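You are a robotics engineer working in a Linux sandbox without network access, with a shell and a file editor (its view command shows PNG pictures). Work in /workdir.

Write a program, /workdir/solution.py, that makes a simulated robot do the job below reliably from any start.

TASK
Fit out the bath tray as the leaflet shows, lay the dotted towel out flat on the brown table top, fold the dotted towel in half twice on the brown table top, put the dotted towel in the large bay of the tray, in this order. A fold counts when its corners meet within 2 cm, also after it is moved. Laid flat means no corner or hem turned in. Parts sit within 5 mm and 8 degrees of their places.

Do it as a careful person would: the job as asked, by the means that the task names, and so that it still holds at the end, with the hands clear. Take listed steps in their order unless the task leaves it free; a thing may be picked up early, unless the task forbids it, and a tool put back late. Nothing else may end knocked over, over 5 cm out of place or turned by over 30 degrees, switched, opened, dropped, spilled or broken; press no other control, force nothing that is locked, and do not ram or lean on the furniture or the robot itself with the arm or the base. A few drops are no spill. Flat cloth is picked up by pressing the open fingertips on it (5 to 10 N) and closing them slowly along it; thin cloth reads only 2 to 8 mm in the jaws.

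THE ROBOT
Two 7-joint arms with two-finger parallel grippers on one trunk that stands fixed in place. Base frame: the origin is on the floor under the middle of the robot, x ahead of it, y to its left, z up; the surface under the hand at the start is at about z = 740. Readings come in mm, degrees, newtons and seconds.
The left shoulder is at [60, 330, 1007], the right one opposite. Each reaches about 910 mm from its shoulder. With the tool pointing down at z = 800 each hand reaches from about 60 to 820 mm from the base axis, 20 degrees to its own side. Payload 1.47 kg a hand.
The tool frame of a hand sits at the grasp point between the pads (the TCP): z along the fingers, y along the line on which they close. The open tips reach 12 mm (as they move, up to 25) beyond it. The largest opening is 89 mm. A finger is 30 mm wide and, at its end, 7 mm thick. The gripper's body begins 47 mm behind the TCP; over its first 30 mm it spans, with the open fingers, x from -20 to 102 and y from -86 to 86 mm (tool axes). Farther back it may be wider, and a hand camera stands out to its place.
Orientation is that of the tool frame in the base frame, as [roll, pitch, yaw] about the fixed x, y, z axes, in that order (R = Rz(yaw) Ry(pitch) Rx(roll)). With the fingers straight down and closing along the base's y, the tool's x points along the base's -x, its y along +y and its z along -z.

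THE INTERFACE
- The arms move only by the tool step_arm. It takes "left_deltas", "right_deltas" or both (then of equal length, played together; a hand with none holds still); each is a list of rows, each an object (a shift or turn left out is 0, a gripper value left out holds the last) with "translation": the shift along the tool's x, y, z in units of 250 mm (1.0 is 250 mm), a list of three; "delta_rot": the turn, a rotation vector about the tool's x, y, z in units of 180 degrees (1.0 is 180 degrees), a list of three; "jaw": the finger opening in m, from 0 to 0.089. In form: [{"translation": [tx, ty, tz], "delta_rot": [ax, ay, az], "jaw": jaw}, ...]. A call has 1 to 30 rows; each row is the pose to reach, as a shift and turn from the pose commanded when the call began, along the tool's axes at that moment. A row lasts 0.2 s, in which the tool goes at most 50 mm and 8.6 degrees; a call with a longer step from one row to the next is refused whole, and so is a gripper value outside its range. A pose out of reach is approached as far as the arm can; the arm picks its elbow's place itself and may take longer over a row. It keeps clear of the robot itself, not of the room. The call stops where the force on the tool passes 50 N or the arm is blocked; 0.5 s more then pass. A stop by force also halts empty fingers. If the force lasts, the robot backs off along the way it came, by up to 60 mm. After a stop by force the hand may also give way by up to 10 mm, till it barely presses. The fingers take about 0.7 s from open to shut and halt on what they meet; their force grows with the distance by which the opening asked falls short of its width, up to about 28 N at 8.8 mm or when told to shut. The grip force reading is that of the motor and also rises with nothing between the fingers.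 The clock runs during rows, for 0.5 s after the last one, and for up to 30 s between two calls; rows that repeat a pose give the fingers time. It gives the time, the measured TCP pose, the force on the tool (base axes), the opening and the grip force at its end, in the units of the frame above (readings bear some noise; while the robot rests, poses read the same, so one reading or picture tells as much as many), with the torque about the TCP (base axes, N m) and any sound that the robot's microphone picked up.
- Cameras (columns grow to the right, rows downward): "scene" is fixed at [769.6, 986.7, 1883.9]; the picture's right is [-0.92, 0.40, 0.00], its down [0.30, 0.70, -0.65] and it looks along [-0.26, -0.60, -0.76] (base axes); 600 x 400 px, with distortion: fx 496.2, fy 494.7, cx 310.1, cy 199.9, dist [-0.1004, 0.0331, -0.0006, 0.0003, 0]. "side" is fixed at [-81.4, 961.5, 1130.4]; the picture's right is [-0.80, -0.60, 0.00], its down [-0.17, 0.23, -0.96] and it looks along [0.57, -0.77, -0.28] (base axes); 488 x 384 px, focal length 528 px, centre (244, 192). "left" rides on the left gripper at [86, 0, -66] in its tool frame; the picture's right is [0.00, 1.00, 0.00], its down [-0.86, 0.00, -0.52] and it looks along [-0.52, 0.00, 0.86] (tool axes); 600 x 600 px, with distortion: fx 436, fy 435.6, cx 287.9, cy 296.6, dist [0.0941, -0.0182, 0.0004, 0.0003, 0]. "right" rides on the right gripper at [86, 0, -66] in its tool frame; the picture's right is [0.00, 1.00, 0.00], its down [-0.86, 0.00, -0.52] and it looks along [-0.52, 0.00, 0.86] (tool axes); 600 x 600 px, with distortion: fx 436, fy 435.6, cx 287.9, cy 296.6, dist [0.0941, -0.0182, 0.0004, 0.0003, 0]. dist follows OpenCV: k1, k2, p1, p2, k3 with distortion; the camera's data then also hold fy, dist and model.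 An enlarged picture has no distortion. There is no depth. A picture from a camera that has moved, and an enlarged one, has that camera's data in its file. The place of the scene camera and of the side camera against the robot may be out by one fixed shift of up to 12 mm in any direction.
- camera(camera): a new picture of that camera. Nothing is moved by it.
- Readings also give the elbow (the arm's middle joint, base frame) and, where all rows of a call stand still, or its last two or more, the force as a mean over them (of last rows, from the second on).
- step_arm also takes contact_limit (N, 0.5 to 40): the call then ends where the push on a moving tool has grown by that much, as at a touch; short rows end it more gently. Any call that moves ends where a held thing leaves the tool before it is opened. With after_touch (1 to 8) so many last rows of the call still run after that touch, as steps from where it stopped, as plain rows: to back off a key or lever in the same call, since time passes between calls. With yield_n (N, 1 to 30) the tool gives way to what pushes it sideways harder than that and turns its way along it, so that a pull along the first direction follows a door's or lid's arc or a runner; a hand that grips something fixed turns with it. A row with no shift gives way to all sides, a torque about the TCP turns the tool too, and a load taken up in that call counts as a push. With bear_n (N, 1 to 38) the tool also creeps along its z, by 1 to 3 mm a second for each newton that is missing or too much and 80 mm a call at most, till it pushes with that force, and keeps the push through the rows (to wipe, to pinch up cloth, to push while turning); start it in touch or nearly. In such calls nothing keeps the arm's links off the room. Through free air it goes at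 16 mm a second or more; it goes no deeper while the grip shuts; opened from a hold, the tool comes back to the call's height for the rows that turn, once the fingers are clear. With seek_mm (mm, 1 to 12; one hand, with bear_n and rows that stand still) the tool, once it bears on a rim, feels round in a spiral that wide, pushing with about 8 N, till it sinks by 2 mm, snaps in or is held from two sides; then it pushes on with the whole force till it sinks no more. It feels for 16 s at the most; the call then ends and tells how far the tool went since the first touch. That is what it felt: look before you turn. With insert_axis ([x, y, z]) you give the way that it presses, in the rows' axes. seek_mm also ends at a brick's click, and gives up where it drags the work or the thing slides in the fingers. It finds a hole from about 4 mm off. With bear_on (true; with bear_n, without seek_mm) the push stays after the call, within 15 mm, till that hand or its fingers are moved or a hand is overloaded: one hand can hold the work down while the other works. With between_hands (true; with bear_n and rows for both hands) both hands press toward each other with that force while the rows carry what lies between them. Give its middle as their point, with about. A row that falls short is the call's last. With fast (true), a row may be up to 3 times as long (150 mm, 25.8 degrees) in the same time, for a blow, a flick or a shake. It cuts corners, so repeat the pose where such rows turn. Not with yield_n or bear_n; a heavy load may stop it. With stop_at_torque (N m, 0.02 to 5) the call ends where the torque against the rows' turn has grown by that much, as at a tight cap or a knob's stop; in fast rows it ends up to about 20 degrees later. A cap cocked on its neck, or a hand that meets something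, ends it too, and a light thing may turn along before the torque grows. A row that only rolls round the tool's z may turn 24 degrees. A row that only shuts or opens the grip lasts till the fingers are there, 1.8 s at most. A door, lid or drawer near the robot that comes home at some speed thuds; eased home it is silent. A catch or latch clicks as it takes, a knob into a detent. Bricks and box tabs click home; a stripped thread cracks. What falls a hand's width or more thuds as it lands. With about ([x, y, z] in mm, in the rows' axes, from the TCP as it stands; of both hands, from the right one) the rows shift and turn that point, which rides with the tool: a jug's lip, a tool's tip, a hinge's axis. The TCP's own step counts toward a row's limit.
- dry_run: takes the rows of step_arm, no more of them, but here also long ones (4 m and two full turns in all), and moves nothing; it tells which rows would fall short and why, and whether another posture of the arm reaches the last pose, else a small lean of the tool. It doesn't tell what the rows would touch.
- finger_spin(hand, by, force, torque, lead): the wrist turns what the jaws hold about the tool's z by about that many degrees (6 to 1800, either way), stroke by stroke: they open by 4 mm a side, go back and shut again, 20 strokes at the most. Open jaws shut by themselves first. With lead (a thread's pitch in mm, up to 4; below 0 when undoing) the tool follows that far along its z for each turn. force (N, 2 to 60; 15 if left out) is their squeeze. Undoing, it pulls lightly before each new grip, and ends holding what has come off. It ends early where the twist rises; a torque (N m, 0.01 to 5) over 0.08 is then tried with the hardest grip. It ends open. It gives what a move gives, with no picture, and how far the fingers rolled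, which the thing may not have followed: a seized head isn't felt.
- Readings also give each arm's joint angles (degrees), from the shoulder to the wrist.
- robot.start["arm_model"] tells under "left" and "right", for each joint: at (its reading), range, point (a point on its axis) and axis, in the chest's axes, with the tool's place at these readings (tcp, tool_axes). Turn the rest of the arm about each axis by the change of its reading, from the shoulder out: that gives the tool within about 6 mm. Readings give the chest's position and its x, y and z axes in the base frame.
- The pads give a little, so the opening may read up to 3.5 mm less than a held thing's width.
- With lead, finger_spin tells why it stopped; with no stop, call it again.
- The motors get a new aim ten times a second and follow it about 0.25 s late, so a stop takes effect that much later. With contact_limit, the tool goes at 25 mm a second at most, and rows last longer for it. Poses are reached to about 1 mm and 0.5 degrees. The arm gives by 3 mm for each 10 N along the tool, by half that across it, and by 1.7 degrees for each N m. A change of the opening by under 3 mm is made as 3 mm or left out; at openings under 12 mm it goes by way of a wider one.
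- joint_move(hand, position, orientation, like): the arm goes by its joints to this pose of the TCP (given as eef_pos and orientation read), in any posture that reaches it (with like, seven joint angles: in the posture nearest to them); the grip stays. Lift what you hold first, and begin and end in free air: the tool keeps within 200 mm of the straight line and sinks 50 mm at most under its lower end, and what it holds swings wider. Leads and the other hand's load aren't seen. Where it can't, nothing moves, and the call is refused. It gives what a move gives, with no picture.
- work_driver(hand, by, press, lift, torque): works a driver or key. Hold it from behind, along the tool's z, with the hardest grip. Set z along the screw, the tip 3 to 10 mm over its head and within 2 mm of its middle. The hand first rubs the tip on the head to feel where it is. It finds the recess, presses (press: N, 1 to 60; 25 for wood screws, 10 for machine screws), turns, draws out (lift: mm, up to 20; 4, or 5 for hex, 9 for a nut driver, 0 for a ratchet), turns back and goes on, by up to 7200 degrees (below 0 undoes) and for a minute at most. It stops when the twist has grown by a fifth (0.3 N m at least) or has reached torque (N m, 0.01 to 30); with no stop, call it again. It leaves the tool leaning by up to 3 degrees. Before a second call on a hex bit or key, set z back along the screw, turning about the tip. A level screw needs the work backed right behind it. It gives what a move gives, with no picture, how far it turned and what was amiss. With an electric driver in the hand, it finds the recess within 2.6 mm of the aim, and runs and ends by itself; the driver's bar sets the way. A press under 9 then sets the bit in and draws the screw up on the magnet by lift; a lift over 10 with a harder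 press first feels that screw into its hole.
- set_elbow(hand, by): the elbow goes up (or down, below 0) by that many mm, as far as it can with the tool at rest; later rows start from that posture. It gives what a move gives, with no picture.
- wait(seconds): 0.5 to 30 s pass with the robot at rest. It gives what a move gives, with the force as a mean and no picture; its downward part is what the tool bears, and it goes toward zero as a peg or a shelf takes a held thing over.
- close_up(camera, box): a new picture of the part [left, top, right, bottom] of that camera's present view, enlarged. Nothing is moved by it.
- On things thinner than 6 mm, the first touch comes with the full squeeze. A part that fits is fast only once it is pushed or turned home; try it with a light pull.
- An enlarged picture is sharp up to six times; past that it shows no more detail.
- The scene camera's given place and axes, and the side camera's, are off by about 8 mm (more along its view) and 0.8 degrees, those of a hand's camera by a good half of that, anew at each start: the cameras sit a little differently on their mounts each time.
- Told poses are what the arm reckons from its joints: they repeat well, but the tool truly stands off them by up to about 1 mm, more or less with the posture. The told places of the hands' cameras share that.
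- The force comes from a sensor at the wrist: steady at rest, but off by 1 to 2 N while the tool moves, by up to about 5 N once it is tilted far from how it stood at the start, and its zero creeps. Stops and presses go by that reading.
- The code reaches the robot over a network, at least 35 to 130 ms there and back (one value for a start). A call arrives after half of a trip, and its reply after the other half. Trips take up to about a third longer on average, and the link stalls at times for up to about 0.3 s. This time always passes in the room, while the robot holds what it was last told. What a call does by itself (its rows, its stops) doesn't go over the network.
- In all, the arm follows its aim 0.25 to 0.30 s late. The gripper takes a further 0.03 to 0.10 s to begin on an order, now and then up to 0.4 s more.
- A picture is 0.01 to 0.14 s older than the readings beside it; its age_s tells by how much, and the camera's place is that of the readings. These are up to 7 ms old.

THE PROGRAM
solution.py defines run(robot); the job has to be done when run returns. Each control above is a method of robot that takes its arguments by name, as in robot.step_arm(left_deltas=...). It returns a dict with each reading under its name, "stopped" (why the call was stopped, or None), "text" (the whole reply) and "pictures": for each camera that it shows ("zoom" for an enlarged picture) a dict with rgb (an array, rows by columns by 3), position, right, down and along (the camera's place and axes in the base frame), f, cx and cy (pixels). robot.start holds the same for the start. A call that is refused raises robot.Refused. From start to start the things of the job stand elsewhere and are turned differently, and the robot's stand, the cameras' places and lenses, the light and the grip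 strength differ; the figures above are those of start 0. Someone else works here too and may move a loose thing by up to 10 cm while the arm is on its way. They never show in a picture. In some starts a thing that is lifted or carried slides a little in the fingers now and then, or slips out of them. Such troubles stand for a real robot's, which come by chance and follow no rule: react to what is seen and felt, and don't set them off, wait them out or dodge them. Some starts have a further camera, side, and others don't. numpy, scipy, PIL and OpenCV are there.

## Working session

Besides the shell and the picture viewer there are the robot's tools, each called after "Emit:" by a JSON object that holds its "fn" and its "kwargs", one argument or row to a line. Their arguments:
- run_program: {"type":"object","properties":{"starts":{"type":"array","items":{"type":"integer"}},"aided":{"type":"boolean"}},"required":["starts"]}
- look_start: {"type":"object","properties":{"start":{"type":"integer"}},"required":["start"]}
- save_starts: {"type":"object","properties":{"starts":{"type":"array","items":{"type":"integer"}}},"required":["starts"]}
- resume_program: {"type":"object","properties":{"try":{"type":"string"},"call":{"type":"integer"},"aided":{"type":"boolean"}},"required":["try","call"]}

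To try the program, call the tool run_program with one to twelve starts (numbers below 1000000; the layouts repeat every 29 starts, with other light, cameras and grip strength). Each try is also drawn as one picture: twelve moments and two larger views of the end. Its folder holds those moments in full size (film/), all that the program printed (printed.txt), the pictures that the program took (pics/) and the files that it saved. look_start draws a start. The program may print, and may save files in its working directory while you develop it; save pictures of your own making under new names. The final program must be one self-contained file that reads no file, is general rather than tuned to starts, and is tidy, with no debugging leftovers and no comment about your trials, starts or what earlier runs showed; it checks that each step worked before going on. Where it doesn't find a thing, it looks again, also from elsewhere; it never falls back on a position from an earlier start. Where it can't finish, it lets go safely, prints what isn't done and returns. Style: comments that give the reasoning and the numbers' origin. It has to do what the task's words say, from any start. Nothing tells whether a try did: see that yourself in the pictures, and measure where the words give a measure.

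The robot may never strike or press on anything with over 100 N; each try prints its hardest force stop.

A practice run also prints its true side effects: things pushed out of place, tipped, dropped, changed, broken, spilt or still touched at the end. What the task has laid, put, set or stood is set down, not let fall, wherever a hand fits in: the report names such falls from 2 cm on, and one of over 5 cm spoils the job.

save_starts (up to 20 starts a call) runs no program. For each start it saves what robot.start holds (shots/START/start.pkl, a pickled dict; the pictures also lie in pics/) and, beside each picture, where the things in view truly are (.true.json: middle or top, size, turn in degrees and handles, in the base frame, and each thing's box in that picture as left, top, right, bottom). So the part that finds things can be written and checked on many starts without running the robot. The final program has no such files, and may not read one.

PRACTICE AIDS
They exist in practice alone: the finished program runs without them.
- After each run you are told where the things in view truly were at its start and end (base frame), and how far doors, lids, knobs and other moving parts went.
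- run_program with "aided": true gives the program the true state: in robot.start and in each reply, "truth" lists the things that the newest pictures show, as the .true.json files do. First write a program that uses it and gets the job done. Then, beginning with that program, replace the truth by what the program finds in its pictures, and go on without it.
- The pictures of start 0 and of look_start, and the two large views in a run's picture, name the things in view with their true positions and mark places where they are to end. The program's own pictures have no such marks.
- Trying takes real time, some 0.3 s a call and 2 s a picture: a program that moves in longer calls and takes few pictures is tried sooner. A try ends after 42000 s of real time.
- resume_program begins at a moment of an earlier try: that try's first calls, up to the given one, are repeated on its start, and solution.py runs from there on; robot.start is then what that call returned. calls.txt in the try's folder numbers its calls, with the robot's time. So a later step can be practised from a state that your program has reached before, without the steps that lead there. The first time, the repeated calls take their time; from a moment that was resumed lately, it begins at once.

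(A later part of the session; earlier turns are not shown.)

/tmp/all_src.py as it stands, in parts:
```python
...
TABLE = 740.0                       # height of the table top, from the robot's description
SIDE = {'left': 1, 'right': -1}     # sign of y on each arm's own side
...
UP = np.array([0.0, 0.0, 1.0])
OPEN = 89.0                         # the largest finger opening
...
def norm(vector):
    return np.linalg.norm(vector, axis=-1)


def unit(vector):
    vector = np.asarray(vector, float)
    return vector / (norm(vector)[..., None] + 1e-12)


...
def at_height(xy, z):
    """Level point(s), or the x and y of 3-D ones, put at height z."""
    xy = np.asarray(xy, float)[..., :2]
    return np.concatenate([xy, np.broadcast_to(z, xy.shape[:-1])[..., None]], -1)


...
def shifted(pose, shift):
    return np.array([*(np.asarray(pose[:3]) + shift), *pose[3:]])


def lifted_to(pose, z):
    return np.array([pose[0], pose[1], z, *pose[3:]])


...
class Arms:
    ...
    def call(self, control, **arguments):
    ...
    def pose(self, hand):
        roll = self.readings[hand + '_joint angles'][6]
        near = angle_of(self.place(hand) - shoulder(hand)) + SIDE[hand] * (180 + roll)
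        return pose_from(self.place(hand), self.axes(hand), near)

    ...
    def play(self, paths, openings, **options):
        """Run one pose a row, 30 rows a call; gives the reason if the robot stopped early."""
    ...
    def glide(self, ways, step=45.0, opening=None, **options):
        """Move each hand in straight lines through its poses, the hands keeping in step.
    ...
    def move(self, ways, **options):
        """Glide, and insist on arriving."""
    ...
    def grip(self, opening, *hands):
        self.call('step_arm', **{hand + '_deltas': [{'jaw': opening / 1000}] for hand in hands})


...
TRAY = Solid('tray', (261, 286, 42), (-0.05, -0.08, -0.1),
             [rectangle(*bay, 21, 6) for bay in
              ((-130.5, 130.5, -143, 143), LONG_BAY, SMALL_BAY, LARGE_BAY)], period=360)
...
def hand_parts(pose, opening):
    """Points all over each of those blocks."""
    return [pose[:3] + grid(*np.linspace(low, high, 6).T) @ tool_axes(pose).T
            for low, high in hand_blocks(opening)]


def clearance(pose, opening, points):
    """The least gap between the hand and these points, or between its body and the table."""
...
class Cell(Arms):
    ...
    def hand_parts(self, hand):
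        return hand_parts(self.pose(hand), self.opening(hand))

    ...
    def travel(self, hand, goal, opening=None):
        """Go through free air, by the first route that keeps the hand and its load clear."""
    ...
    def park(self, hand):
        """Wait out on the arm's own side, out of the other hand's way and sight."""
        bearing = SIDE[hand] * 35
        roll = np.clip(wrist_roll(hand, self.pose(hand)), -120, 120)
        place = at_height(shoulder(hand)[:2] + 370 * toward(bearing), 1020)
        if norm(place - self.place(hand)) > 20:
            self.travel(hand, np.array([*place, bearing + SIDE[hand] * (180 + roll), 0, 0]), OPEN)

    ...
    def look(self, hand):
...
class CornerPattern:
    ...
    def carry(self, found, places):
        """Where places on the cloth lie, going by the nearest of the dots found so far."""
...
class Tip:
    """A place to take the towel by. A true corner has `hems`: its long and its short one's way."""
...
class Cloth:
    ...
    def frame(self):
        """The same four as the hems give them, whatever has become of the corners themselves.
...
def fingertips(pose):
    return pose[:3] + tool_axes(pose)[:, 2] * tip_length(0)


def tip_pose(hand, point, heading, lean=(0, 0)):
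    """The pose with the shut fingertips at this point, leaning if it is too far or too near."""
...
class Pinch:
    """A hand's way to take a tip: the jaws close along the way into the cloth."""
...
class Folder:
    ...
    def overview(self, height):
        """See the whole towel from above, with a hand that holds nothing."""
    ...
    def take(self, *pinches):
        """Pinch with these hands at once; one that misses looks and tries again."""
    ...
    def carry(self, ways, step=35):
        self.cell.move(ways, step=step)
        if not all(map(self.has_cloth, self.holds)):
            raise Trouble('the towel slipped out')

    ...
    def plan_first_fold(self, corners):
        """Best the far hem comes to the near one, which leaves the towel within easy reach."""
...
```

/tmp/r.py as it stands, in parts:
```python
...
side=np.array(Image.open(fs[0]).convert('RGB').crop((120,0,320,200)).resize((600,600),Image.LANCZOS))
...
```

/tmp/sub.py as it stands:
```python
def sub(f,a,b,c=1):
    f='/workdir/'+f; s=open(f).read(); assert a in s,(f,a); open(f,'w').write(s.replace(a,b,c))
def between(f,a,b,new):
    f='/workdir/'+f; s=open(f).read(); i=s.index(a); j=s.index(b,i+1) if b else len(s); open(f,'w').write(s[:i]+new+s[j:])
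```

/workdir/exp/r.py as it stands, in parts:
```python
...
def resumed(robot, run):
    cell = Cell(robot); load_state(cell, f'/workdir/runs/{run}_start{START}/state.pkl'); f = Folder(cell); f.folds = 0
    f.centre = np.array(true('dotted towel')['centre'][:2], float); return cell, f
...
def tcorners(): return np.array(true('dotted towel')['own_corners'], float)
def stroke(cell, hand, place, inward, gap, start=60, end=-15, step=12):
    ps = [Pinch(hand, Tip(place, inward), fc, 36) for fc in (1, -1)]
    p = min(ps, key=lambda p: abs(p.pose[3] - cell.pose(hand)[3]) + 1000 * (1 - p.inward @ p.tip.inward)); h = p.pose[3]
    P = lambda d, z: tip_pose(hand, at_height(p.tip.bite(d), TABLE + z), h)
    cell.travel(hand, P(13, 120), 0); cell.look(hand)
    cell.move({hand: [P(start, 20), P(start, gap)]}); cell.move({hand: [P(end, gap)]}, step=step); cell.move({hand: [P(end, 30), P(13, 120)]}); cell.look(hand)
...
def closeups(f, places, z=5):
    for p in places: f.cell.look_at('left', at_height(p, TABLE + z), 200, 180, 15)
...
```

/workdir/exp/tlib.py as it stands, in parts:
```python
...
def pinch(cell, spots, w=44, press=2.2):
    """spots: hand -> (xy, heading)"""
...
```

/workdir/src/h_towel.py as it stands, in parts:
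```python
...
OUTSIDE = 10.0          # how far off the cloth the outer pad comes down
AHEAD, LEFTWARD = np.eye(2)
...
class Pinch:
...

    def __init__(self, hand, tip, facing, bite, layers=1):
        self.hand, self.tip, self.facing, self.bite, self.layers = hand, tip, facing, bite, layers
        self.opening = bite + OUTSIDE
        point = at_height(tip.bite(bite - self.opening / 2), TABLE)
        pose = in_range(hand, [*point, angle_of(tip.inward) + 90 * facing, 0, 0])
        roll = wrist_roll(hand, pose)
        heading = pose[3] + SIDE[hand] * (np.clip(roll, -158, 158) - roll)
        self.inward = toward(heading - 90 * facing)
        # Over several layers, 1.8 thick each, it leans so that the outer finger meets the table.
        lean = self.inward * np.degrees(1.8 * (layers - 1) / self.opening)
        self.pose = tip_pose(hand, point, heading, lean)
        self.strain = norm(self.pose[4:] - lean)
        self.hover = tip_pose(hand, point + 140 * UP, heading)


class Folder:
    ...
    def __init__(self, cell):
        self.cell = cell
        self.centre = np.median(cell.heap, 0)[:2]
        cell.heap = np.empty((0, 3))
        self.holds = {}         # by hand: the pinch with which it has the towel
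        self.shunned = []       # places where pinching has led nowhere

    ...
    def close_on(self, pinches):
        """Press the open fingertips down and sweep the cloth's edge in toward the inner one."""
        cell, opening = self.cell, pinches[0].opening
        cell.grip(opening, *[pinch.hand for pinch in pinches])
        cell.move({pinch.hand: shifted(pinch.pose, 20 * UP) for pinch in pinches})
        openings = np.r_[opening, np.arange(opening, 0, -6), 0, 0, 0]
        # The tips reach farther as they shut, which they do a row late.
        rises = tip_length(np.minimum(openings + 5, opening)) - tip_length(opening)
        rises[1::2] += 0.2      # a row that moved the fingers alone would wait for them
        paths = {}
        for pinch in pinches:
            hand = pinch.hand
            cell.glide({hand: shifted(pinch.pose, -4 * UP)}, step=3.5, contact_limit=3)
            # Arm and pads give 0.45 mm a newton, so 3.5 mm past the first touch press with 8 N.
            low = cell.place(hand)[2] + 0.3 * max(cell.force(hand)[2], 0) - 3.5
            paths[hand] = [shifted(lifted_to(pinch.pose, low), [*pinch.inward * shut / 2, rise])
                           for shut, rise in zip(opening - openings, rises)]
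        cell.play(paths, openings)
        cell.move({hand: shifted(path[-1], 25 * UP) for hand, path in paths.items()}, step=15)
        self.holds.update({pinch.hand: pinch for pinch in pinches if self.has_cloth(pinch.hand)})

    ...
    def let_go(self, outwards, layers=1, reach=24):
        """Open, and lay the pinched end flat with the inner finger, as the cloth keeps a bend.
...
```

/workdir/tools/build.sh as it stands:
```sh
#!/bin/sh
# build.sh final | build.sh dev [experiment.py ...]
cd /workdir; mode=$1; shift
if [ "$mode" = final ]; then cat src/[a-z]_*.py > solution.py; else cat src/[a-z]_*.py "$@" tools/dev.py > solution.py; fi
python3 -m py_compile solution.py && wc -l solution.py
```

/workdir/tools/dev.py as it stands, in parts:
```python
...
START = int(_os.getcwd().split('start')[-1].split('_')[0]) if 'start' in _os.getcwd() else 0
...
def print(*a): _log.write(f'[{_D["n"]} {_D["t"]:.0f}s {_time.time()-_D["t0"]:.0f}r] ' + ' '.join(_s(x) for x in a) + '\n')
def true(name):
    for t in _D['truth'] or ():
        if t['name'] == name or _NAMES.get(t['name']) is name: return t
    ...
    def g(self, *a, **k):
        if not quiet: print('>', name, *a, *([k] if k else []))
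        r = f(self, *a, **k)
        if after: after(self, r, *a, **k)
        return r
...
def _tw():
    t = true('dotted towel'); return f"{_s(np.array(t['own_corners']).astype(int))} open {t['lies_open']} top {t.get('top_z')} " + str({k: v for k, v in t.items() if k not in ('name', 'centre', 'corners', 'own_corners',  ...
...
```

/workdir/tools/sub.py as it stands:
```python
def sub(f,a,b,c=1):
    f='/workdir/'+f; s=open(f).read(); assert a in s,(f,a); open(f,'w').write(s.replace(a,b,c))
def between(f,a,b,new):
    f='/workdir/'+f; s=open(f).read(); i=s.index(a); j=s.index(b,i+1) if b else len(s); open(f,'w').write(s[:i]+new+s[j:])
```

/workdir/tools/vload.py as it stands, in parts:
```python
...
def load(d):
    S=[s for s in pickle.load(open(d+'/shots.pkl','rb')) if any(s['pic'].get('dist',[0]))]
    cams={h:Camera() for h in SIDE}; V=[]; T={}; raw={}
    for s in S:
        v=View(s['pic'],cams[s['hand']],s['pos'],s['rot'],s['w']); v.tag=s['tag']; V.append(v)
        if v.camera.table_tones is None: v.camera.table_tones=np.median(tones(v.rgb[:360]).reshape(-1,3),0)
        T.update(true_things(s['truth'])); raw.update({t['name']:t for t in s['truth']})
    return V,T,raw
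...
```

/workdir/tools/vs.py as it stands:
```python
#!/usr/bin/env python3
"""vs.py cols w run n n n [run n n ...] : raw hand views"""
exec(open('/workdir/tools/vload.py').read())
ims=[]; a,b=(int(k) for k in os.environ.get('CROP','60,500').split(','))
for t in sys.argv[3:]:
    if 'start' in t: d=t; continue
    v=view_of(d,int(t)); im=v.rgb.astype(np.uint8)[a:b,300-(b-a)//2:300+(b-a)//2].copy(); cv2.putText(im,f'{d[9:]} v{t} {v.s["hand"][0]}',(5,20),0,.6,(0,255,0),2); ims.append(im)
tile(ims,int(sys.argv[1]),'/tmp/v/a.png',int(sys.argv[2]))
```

View /tmp/v/a.png

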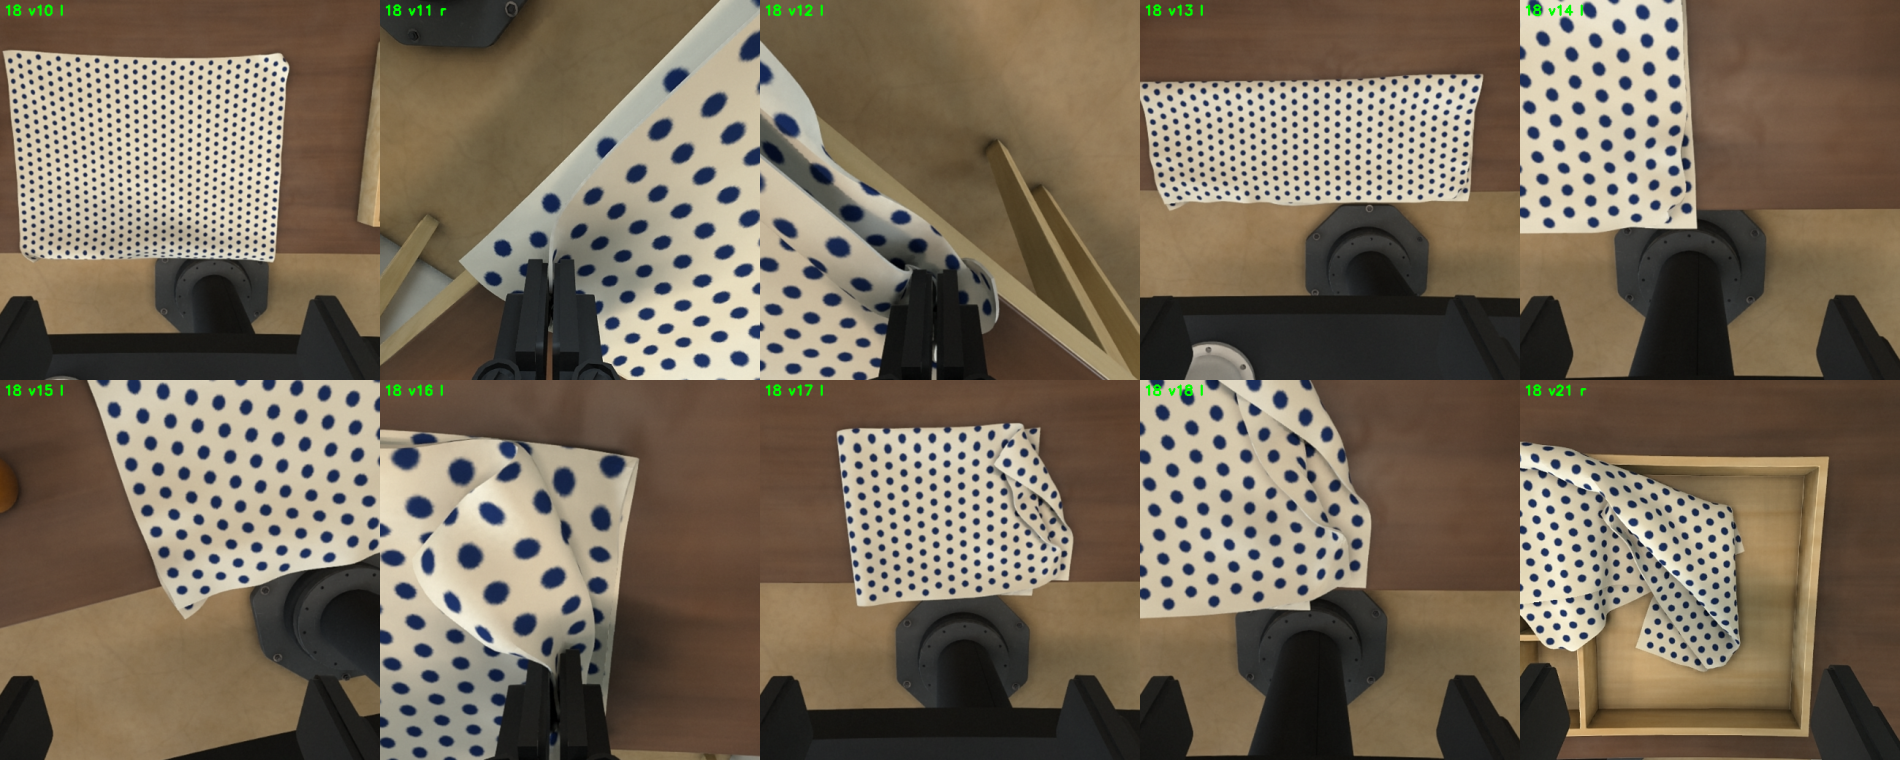

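```bash
cd /workdir
cat > exp/r3.py <<'E'
def pk(cell, tag):
    cell.call('camera', camera='side' if 'side' in _pickle.load(open(f'/workdir/shots/{START}/start.pkl', 'rb'))['pictures'] else 'scene'); print('PEEK', tag, _tw())
def run(robot):
    cell, f = resumed(robot, '016')
    F = f.overview(520).frame(); print('PEEK frame', F)
    f.aim = lambda pinch, leeway: (cell.travel(pinch.hand, pinch.hover, OPEN), pinch)[1]
    pinches, ways, goals = f.plan_first_fold(F); f.take(*pinches); pk(cell, 'pinched'); f.carry(ways, 30); pk(cell, 'carried')
    roots = {h: fingertips(cell.pose(h)) for h in ways}; out = {h: -g.inward for h, g in zip(ways, goals)}
    def rel(tag):
        pk(cell, tag); T = tcorners()
        print('PEEK   rel', {h: np.array([(T[k, :2] - roots[h][:2]) @ out[h], (T[k, :2] - roots[h][:2]) @ (out[h][::-1] * [1, -1]), T[k, 2] - 743]) for h, k in (('right', 1), ('left', 2))})
    def at(d, h): return {hand: tip_pose(hand, at_height(roots[hand][:2] + (d + 15) * out[hand], TABLE + 4 + h), cell.pose(hand)[3]) for hand in ways}
    cell.play({h: np.linspace(cell.pose(h), p, 4) for h, p in at(-8, 4).items()}, [30] * 4); f.holds = {}; rel('open')
    for h in ways: cell.look(h)
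    for d, h in ((3, 3), (10, 10), (25, 9), (33, 0), (33, 40)):
        cell.move(at(d, h), step=8); rel(f'{d},{h}'); cell.look('right')
    f.centre = (2 * f.centre + goals[0].place + goals[1].place) / 4; f.folds = 1
    F2 = f.overview(440).frame(); closeups(f, [t.place for t in F[:2]])
    # how near may the hands come
    P, Q = F2[1], F2[3]
    for pf in (-1, 1):
        p = Pinch('right', P, -pf, 34, 2); q = Pinch('left', Q, -1, 34, 2); print('PEEK poses', p.pose, q.pose)
        cell.park('right')
        up = 45 * UP; tipq = fingertips(q.pose) + up
        cell.travel('left', tip_pose('left', tipq + 30 * UP, q.pose[3], (-30, 0)), 0)
        cell.travel('right', shifted(p.hover, [0, -150, 0]), 44); cell.glide({'right': [shifted(p.pose, [0, -80, 45]), shifted(p.pose, up)]}, step=25)
        print('PEEK right short by', cell.pose('right') - shifted(p.pose, up))
        for lean in (30, 24, 18, 12):
            goal = tip_pose('left', tipq, q.pose[3], (-lean, 0)); cell.glide({'left': goal}, contact_limit=8)
            print('PEEK lean', lean, cell.pose('left') - goal, 'model gap', clearance(cell.pose('left'), 0, np.vstack(cell.hand_parts('right'))), cell.readings['text'][:200].replace(chr(10), ' ') if norm(cell.pose('left') - goal) > 3 else '')
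        cell.call('camera', camera='scene'); pk(cell, '')
        cell.glide({'right': [shifted(p.pose, [0, -80, 45]), shifted(p.hover, [0, -150, 0])]})
E
tools/build.sh dev exp/r.py exp/r3.py
```

```text
2001 solution.py
```

Emit:
{"fn": "resume_program", "kwargs": {
  "try": "012_start18",
  "call": 109,
  "aided": true
}}

```text
start 18: the program ran to its end; ended at 308 s after 60 calls; force stops 0; side effects: none; picture: runs/017_start18/film.png
truly, at the start (base frame, mm): bottle stand middle [439.0, 316.0, 765.0], turned -89.0 degrees; small shampoo bottle middle [423.0, 465.0, 785.0], turned 150.0 degrees; small conditioner bottle middle [429.0, 242.0, 785.0], turned 57.0 degrees; small body wash bottle middle [496.0, 414.0, 785.0], turned 30.0 degrees; blue soap dish middle [663.0, 318.0, 765.0], turned 67.0 degrees; yuzu soap middle [728.0, 462.0, 753.0], turned -159.0 degrees; dotted towel middle [564.0, 29.0, 760.0], its own corners [[571.0, 30.0, 741.0], [669.0, -25.0, 746.0], [464.0, 15.0, 760.0], [398.0, 48.0, 741.0]], 23% lying open; brown table top top [690.0, 0.0, 740.0], turned -90.0 degrees; large bay of the tray top [525.0, -330.0, 746.0], turned -90.0 degrees; cypress bath tray middle [525.0, -300.0, 761.0], turned -90.0 degrees
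truly, at the end (base frame, mm): bottle stand middle [626.0, 592.0, 765.0], turned -60.0 degrees; small shampoo bottle middle [423.0, 465.0, 785.0], turned 150.0 degrees; small conditioner bottle middle [405.0, 593.0, 785.0], turned 114.0 degrees; small body wash bottle middle [485.0, 593.0, 785.0], turned 51.0 degrees; blue soap dish middle [535.0, 452.0, 765.0], turned 83.0 degrees; yuzu soap middle [725.0, 472.0, 753.0], turned -158.0 degrees; dotted towel middle [434.0, 148.0, 744.0], its own corners [[363.0, -64.0, 741.0], [365.0, -48.0, 756.0], [447.0, 337.0, 761.0], [362.0, 320.0, 741.0]], 50% lying open; brown table top top [690.0, 0.0, 740.0], turned -90.0 degrees; large bay of the tray top [525.0, -330.0, 746.0], turned -90.0 degrees
  return _methods._mean(a, axis=axis, dtype=dtype,
  ret = um.true_divide(
```

```bash
cd /workdir; d=$(ls -dt runs/* | head -1); echo $d; grep -E 'TOP|PEEK|END|Error|Trouble|Trying|PINCHED|close_on' $d/log.txt | cut -c1-260; ls $d/pics | tail -8
```

```text
runs/017_start18
[2 216s 6r] TOP spread view0 area 0.956 [[361,-79,741],[678,-59,741],[682,322,751],[382,309,750]] open 0.94 top 758.0  tips [<C- 360,-80 a47 s1.00 f1.0>,<C- 684,319 a-143 s0.93 f1.0>,<pt 388,326 a-33 s0.13 f1.0>,<pt 683,-57 a153 s0.12 f1.0>] box [[354,-79],[35
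[2 216s 6r] PEEK frame [<C- 361,-77 a45 s1.00 f1.0>,<C+ 397,332 a-45 s1.00 f1.0>,<C+ 683,-65 a135 s1.00 f1.0>,<C- 684,318 a-135 s1.00 f1.0>]
[4 224s 30r] > close_on [right:[<C+ 683,-65 a135 s1.00 f1.0>,1] 34,left:[<C- 684,318 a-135 s1.00 f1.0>,-1] 34]
[10 238s 142r] PINCHED {right:2.5,left:2.0}
[11 238s 144r] PEEK pinched [[362,-79,741],[655,-43,758],[657,294,770],[380,309,744]] open 0.94 top 774.0 
[13 244s 223r] PEEK carried [[364,-80,741],[387,-53,747],[422,306,760],[379,309,744]] open 0.49 top 767.0 
[15 246s 243r] PEEK open [[364,-75,741],[386,-51,758],[413,289,743],[378,309,741]] open 0.5 top 772.0 
[15 246s 243r] PEEK   rel {right:[-1.3,0.4,15.0],left:[-6.3,-17.6,0.0]}
[19 247s 260r] PEEK 3,3 [[363,-68,741],[373,-48,756],[404,296,744],[371,317,741]] open 0.49 top 769.0 
[19 247s 260r] PEEK   rel {right:[5.8,11.7,13.0],left:[5.0,-19.0,1.0]}
[22 248s 274r] PEEK 10,10 [[363,-64,741],[366,-51,760],[400,300,752],[363,320,741]] open 0.5 top 770.0 
[22 248s 274r] PEEK   rel {right:[12.8,14.6,17.0],left:[10.7,-19.1,9.0]}
[25 249s 288r] PEEK 25,9 [[363,-64,741],[367,-49,759],[386,319,752],[363,320,741]] open 0.5 top 769.0 
[25 249s 288r] PEEK   rel {right:[10.7,15.3,16.0],left:[34.0,-15.6,9.0]}
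[28 251s 303r] PEEK 33,0 [[363,-64,741],[370,-48,762],[383,322,745],[363,320,741]] open 0.5 top 770.0 
[28 251s 303r] PEEK   rel {right:[7.9,13.9,19.0],left:[38.2,-15.6,2.0]}
[31 253s 321r] PEEK 33,40 [[363,-64,741],[365,-49,756],[447,338,761],[362,320,741]] open 0.5 top 769.0 
[31 253s 321r] PEEK   rel {right:[12.1,16.7,13.0],left:[4.4,41.1,18.0]}
[35 261s 344r] TOP fold1 view8 area 0.495 [[363,-64,741],[365,-48,756],[447,337,761],[362,320,741]] open 0.5 top 769.0  tips [<pt 518,-61 a135 s0.21 f1.0>,<pt 496,362 a-131 s0.19 f1.0>,<pt 362,-62 a53 s0.15 f1.0>,<pt 374,348 a-51 s0.10 f1.0>] box [[357,-69],[3
[39 267s 358r] PEEK poses [381.6,337.1,763.9,42.2,5.9,7.3] [489.3,351.2,764.2,137.4,-1.6,-1.7]
[42 279s 393r] PEEK right short by [-1.2,-0.6,-0.7,-0.2,-0.2,0.0]
[43 280s 400r] PEEK lean 30 [0.3,-0.1,0.7,0.1,0.0,-0.0] model gap 32.7 
[44 281s 404r] PEEK lean 24 [-0.8,0.5,-0.9,0.0,-0.3,0.1] model gap 19.6 
[45 283s 408r] PEEK lean 18 [1.9,-0.9,1.8,0.1,0.2,0.1] model gap 9.9 
[46 285s 414r] PEEK lean 12 [-1.1,0.9,-1.1,0.1,0.1,0.0] model gap 0.0 
[48 285s 416r] PEEK  [[363,-64,741],[365,-48,756],[447,337,761],[362,320,741]] open 0.5 top 769.0 
[49 286s 422r] PEEK poses [381.9,337.8,764.0,-132.6,5.2,5.6] [489.3,351.2,764.2,137.4,-1.6,-1.7]
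[53 301s 468r] PEEK right short by [0.3,0.7,1.4,0.2,0.1,-0.1]
[54 303s 474r] PEEK lean 30 [0.1,-0.3,-0.2,-0.1,0.0,-0.2] model gap 27.3 
[55 304s 476r] PEEK lean 24 [-0.2,1.7,0.2,-0.0,-0.1,0.1] model gap 13.8 
[56 305s 478r] PEEK lean 18 [-0.2,-0.9,-0.2,-0.1,0.1,0.3] model gap 2.7 
[57 306s 480r] PEEK lean 12 [0.6,-0.8,0.5,0.3,0.0,-0.4] model gap 0.0 
[59 306s 483r] PEEK  [[363,-64,741],[365,-48,756],[447,337,761],[362,320,741]] open 0.5 top 769.0 
[60 308s 489r] END
189_scene.json
189_scene.png
190_side.json
190_side.png
201_scene.json
201_scene.png
202_side.json
202_side.png
```

```bash
cd /workdir; CROP=130,550 python3 tools/vs.py 5 380 017_start18 1 3 4 5 6 7 2 8 9 10; python3 - <<'E'
import cv2,numpy as np
a=cv2.imread('/tmp/v/a.png'); b=[cv2.resize(cv2.imread(f'/workdir/runs/017_start18/pics/{n}.png'),(475,350)) for n in ('189_scene','190_side','201_scene','202_side')]
cv2.imwrite('/tmp/v/a.png',np.vstack([a,np.hstack(b)]))
E
grep -E '^\[(42|46|53|57) ' runs/017_start18/log.txt | grep step_ | cut -c1-150
```

```text
[42 279s 393r]   . step_ r9 [380.4,336.5,808.2,42.0,5.7,7.3] F[0.2,0.0,-0.3] w44.0 g0 q[63,61,3,53,-6,58,-155]
[46 285s 414r]   . step_ l1 [492.6,351.4,807.6,137.5,-11.9,0.0] F[0.9,-0.7,-0.3] w0.0 g20 q[-45,22,44,124,-19,55,-31]
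[53 301s 468r]   . step_ r9 [382.2,338.5,810.4,-132.4,5.3,5.6] F[0.3,0.1,-0.1] w44.5 g0 q[58,65,17,45,-20,65,24]
[57 306s 480r]   . step_ l1 [494.3,349.7,809.2,137.7,-12.0,-0.4] F[1.0,-0.3,-0.2] w0.0 g20 q[-46,22,46,123,-19,55,-31]
```

View /tmp/v/a.png

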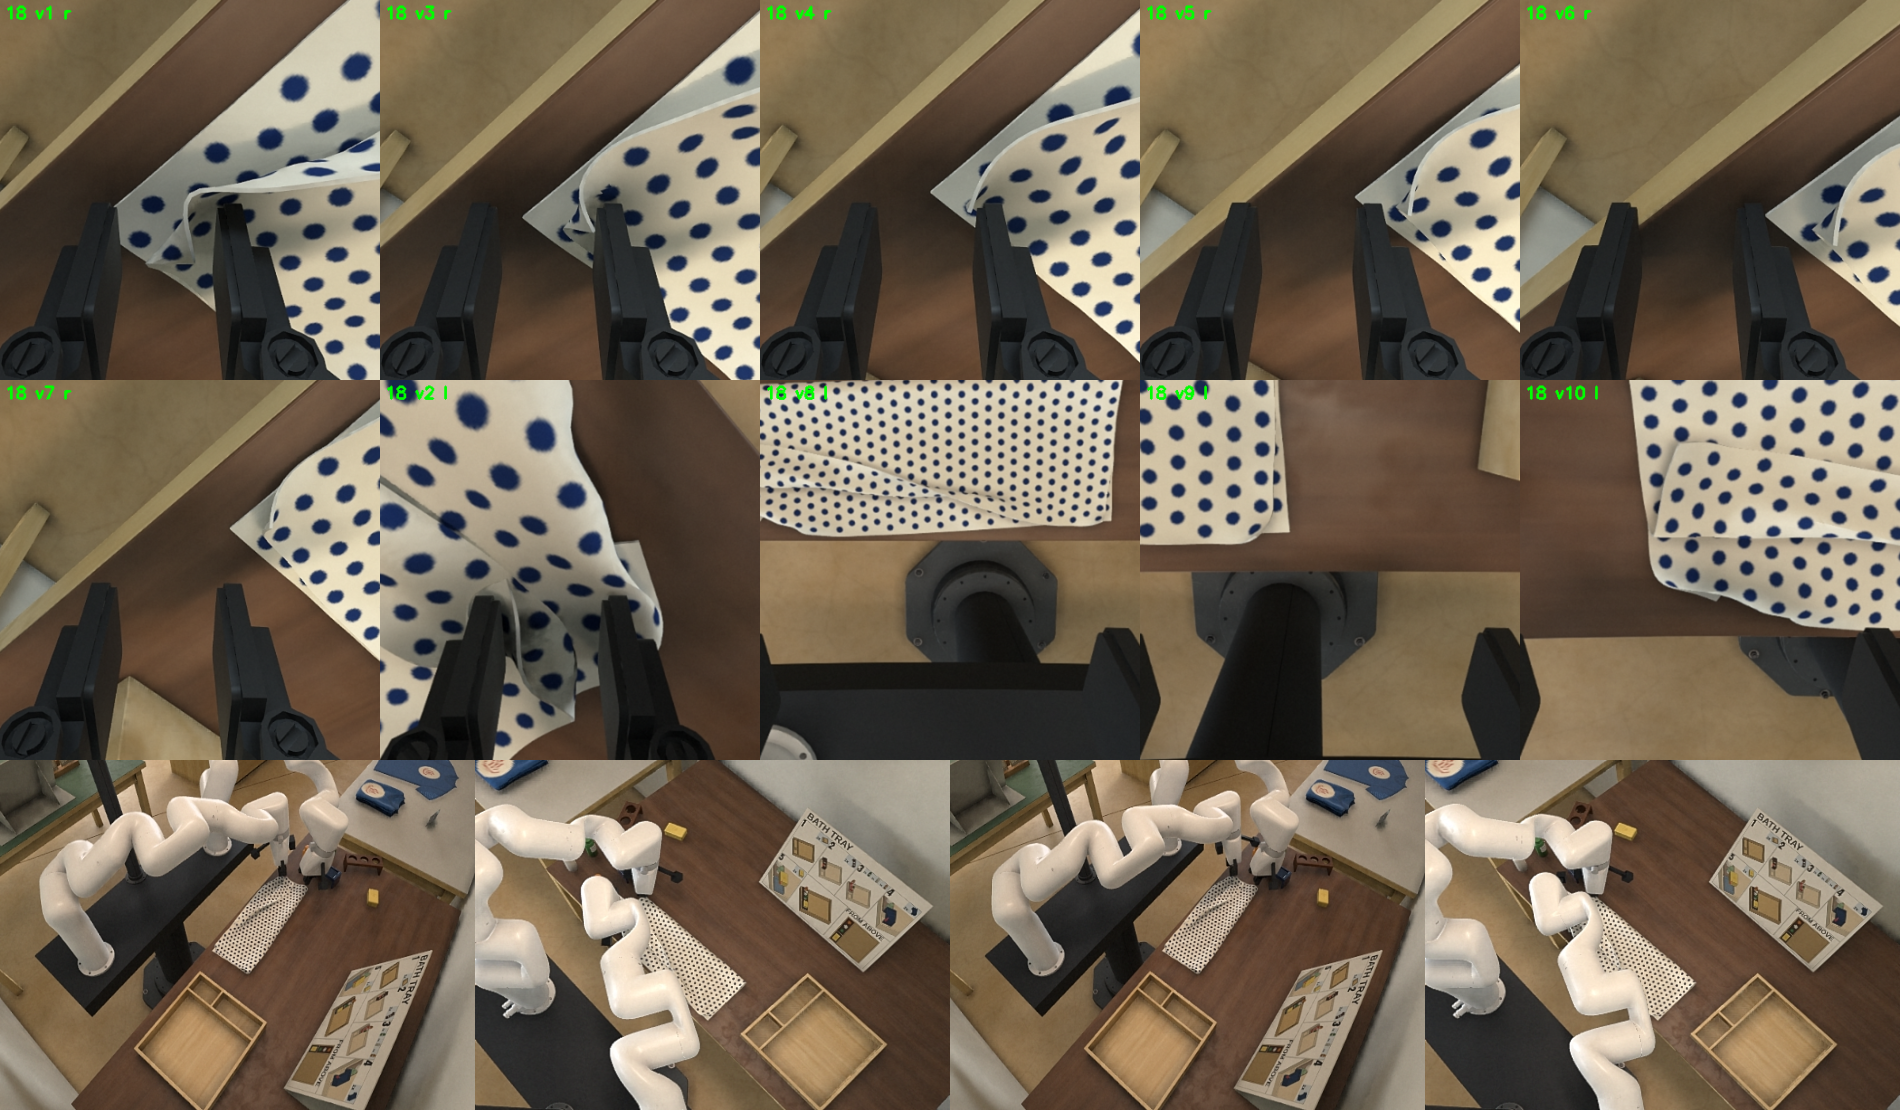

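```bash
cd /workdir
cat > /tmp/e.py <<'E'
exec(open('/workdir/tools/sub.py').read())
sub('src/h_towel.py',"    def __init__(self, hand, tip, facing, bite, layers=1):","    def __init__(self, hand, tip, facing, bite, layers=1, ridge=False):")
sub('src/h_towel.py',"        self.opening = bite + OUTSIDE\n","        self.opening = bite + (bite if ridge else OUTSIDE)\n        self.drift = 0 if ridge else 0.5\n")
sub('src/h_towel.py',"[*pinch.inward * shut / 2, rise]","[*pinch.inward * shut * pinch.drift, rise]")
E
python3 /tmp/e.py
cat >> exp/r.py <<'E'
def pk(cell, tag):
    for cam in ('scene', 'side'):
        if cam in _pickle.load(open(f'/workdir/shots/{START}/start.pkl', 'rb'))['pictures']:
            pic = cell.call('camera', camera=cam)['pictures'][cam]
            t = true('dotted towel')
            if t:
                d = np.array(t['centre']) - pic['position']; u, v = (pic['f'] * (d @ pic[k]) / (d @ pic['along']) + pic[c] for k, c in (('right', 'cx'), ('down', 'cy'))); r = pic['f'] * ZOOM / norm(d); H, W = pic['rgb'].shape[:2]
                z = cell.call('close_up', camera=cam, box=[int(max(u - r, 0)), int(max(v - r, 0)), int(min(u + r, W)), int(min(v + r, H))])['pictures']['zoom']['rgb']
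                cv2.imwrite(f'z_{tag}_{cam}.png', z[..., ::-1])
    print('PEEK', tag, _tw())
ZOOM = 220
def trail(hand, end, way, drop, heading, base=TABLE, thick=8, extra=60):
    marks = [(drop + extra + 25, drop + 30), (drop * .8 + extra * .6, .8 * drop), (0.42 * drop + extra * .3, 0.38 * drop), (25, thick + 14), (0, thick)]
    return [tip_pose(hand, at_height(end - back * way, base + h), heading) for back, h in marks]
E
cat > exp/r4.py <<'E'
def run(robot):
    global ZOOM
    cell, f = resumed(robot, '016' if START == 18 else '012')
    F = f.overview(520).frame(); print('PEEK frame', F); P = np.array([t.place for t in F])
    f.aim = lambda pinch, leeway: (cell.travel(pinch.hand, pinch.hover, OPEN), pinch)[1]
    R, L = P[0::2].mean(0), P[1::2].mean(0)
    if START == 18: L[0] -= 16
    ly = unit(L - R); ax = ly[::-1] * [1, -1]; span = norm(L - R) - 50
    f.take(Pinch('right', Tip(R + 25 * ly, ax), -1, 31, ridge=True), Pinch('left', Tip(L - 25 * ly, ax), 1, 31, ridge=True))
    yc = max(0, cell.things[TRAY].centre[1] + 143 + 260); ways = {}
    for h in SIDE:
        ways[h] = [lifted_to(cell.pose(h), TABLE + 185)] + trail(h, np.array([cell.table_edge + 70, yc + SIDE[h] * span / 2]), -AHEAD, 130, 90 * SIDE[h])
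    f.carry({h: w[:2] for h, w in ways.items()}, 25); pk(cell, 'hung1'); f.carry({h: w[2:] for h, w in ways.items()}, 30)
    f.let_go({h: -AHEAD for h in SIDE}, 3); f.centre = np.array([cell.table_edge + 120, yc]); f.folds = 1
    P = np.array([t.place for t in f.overview(480).frame()]); print('PEEK frame', P); closeups(f, P[2:]); cell.park('left')
    ZOOM = 150
    f.take(Pinch('right', Tip(P.mean(0), P[1::2].mean(0) - P.mean(0)), 1, 31, ridge=True))
    w = [lifted_to(cell.pose('right'), TABLE + 230)] + trail('right', P.mean(0) + [0, -110], -LEFTWARD, 175, -180, thick=12)
    f.carry({'right': w[:2]}, 25); pk(cell, 'hung2'); f.carry({'right': w[2:]}, 30); pk(cell, 'laid2')
    cell.grip(50, 'right'); f.holds = {}; cell.move({'right': lifted_to(cell.pose('right'), 900)}); f.centre = P.mean(0) + [0, -40]; f.folds = 2
    P = np.array([t.place for t in f.overview(340).frame()]); print('PEEK frame', P); pk(cell, 'quarter')
E
tools/build.sh dev exp/r.py exp/r4.py
```

```text
2005 solution.py
```

Emit:
{"fn": "resume_program", "kwargs": {
  "try": "012_start25",
  "call": 116,
  "aided": true
}}

```text
start 25: the program ran to its end; ended at 314 s after 51 calls; force stops 0; side effects: none; picture: runs/018_start25/film.png
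truly, at the start (base frame, mm): bottle stand middle [565.0, 186.0, 765.0], turned -165.0 degrees; small shampoo bottle middle [419.0, 207.0, 785.0], turned -142.0 degrees; small conditioner bottle middle [685.0, 293.0, 785.0], turned -62.0 degrees; small body wash bottle middle [632.0, 432.0, 785.0], turned -107.0 degrees; blue soap dish middle [506.0, 409.0, 765.0], turned 161.0 degrees; yuzu soap middle [414.0, 436.0, 753.0], turned 176.0 degrees; dotted towel middle [595.0, 8.0, 761.0], its own corners [[604.0, 8.0, 741.0], [708.0, -49.0, 759.0], [502.0, -15.0, 742.0], [432.0, 18.0, 741.0]], 23% lying open; brown table top top [690.0, -50.0, 740.0], turned -90.0 degrees; large bay of the tray top [525.0, -380.0, 746.0], turned -90.0 degrees; cypress bath tray middle [525.0, -350.0, 761.0], turned -90.0 degrees
truly, at the end (base frame, mm): bottle stand middle [718.0, 548.0, 765.0], turned -131.0 degrees; small shampoo bottle middle [405.0, 542.0, 785.0], turned -92.0 degrees; small conditioner bottle middle [485.0, 543.0, 785.0], turned -32.0 degrees; small body wash bottle middle [632.0, 432.0, 785.0], turned -107.0 degrees; blue soap dish middle [536.0, 453.0, 765.0], turned 165.0 degrees; yuzu soap middle [414.0, 436.0, 753.0], turned 176.0 degrees; dotted towel middle [473.0, 26.0, 748.0], its own corners [[544.0, 131.0, 742.0], [521.0, 139.0, 743.0], [530.0, 135.0, 741.0], [533.0, 95.0, 741.0]], 27% lying open; brown table top top [690.0, -50.0, 740.0], turned -90.0 degrees; large bay of the tray top [525.0, -380.0, 746.0], turned -90.0 degrees; cypress bath tray middle [525.0, -350.0, 761.0], turned -90.0 degrees
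  return _methods._mean(a, axis=axis, dtype=dtype,
  ret = um.true_divide(
```

```bash
cd /workdir; d=$(ls -dt runs/* | head -1); echo $d; grep -E 'TOP|PEEK|END|Error|Trouble|Trying|PINCHED|close_on' $d/log.txt | cut -c1-170; ls $d/z_*
```

```text
runs/018_start25
[2 218s 6r] TOP spread view0 area 0.998 [[660,392,750],[346,393,741],[346,-20,741],[655,10,754]] open 0.96 top 758.0  tips [<C- 342,-17 a48 s1.00 f1.0>,<C- 660,397 a-128 
[2 218s 6r] PEEK frame [<C- 346,-16 a45 s1.00 f1.0>,<C+ 344,396 a-45 s1.00 f1.0>,<C+ 664,-2 a135 s1.00 f1.0>,<C- 667,392 a-135 s1.00 f1.0>]
[5 231s 34r] > close_on [right:[<pt 505,16 a-0 s1.00 f1.0>,-1] 31,left:[<pt 506,369 a-0 s1.00 f1.0>,1] 31]
[11 250s 197r] PINCHED {right:2.8,left:2.8}
[16 253s 245r] PEEK hung1 [[654,258,773],[635,251,770],[629,-159,770],[665,-121,777]] open 0.16 top 925.0 
[21 266s 309r] TOP fold1 view1 area 0.522 [[540,266,744],[538,252,741],[540,-159,741],[539,-134,751]] open 0.51 top 768.0  tips [<C- 538,271 a-126 s1.00 f1.0>,<pt 380,253
[21 266s 309r] PEEK frame [[395.5,-156.0],[382.2,252.1],[548.9,-148.4],[541.4,267.4]]
[27 280s 342r] > close_on [right:[<pt 467,54 a91 s1.00 f1.0>,1] 31]
[32 296s 470r] PINCHED {right:3.1}
[37 300s 518r] PEEK hung2 [[529,227,756],[524,208,746],[534,194,746],[545,192,770]] open 0.08 top 970.0 
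[42 303s 575r] PEEK laid2 [[544,130,742],[521,139,743],[530,135,741],[533,95,741]] open 0.25 top 787.0 
[47 313s 612r] TOP fold2 view4 area 0.280 [[544,131,742],[521,139,743],[530,135,741],[533,95,741]] open 0.27 top 779.0  tips [<pt 380,138 a-50 s0.23 f1.0>,<pt 568,-74 a14
[47 313s 612r] PEEK frame [[401.8,-79.3],[377.7,127.1],[567.0,-75.2],[539.7,143.6]]
[51 313s 616r] PEEK quarter [[544,131,742],[521,139,743],[530,135,741],[533,95,741]] open 0.27 top 779.0 
[51 313s 616r] END
runs/018_start25/z_hung1_scene.png
runs/018_start25/z_hung1_side.png
runs/018_start25/z_hung2_scene.png
runs/018_start25/z_hung2_side.png
runs/018_start25/z_laid2_scene.png
runs/018_start25/z_laid2_side.png
runs/018_start25/z_quarter_scene.png
runs/018_start25/z_quarter_side.png
```

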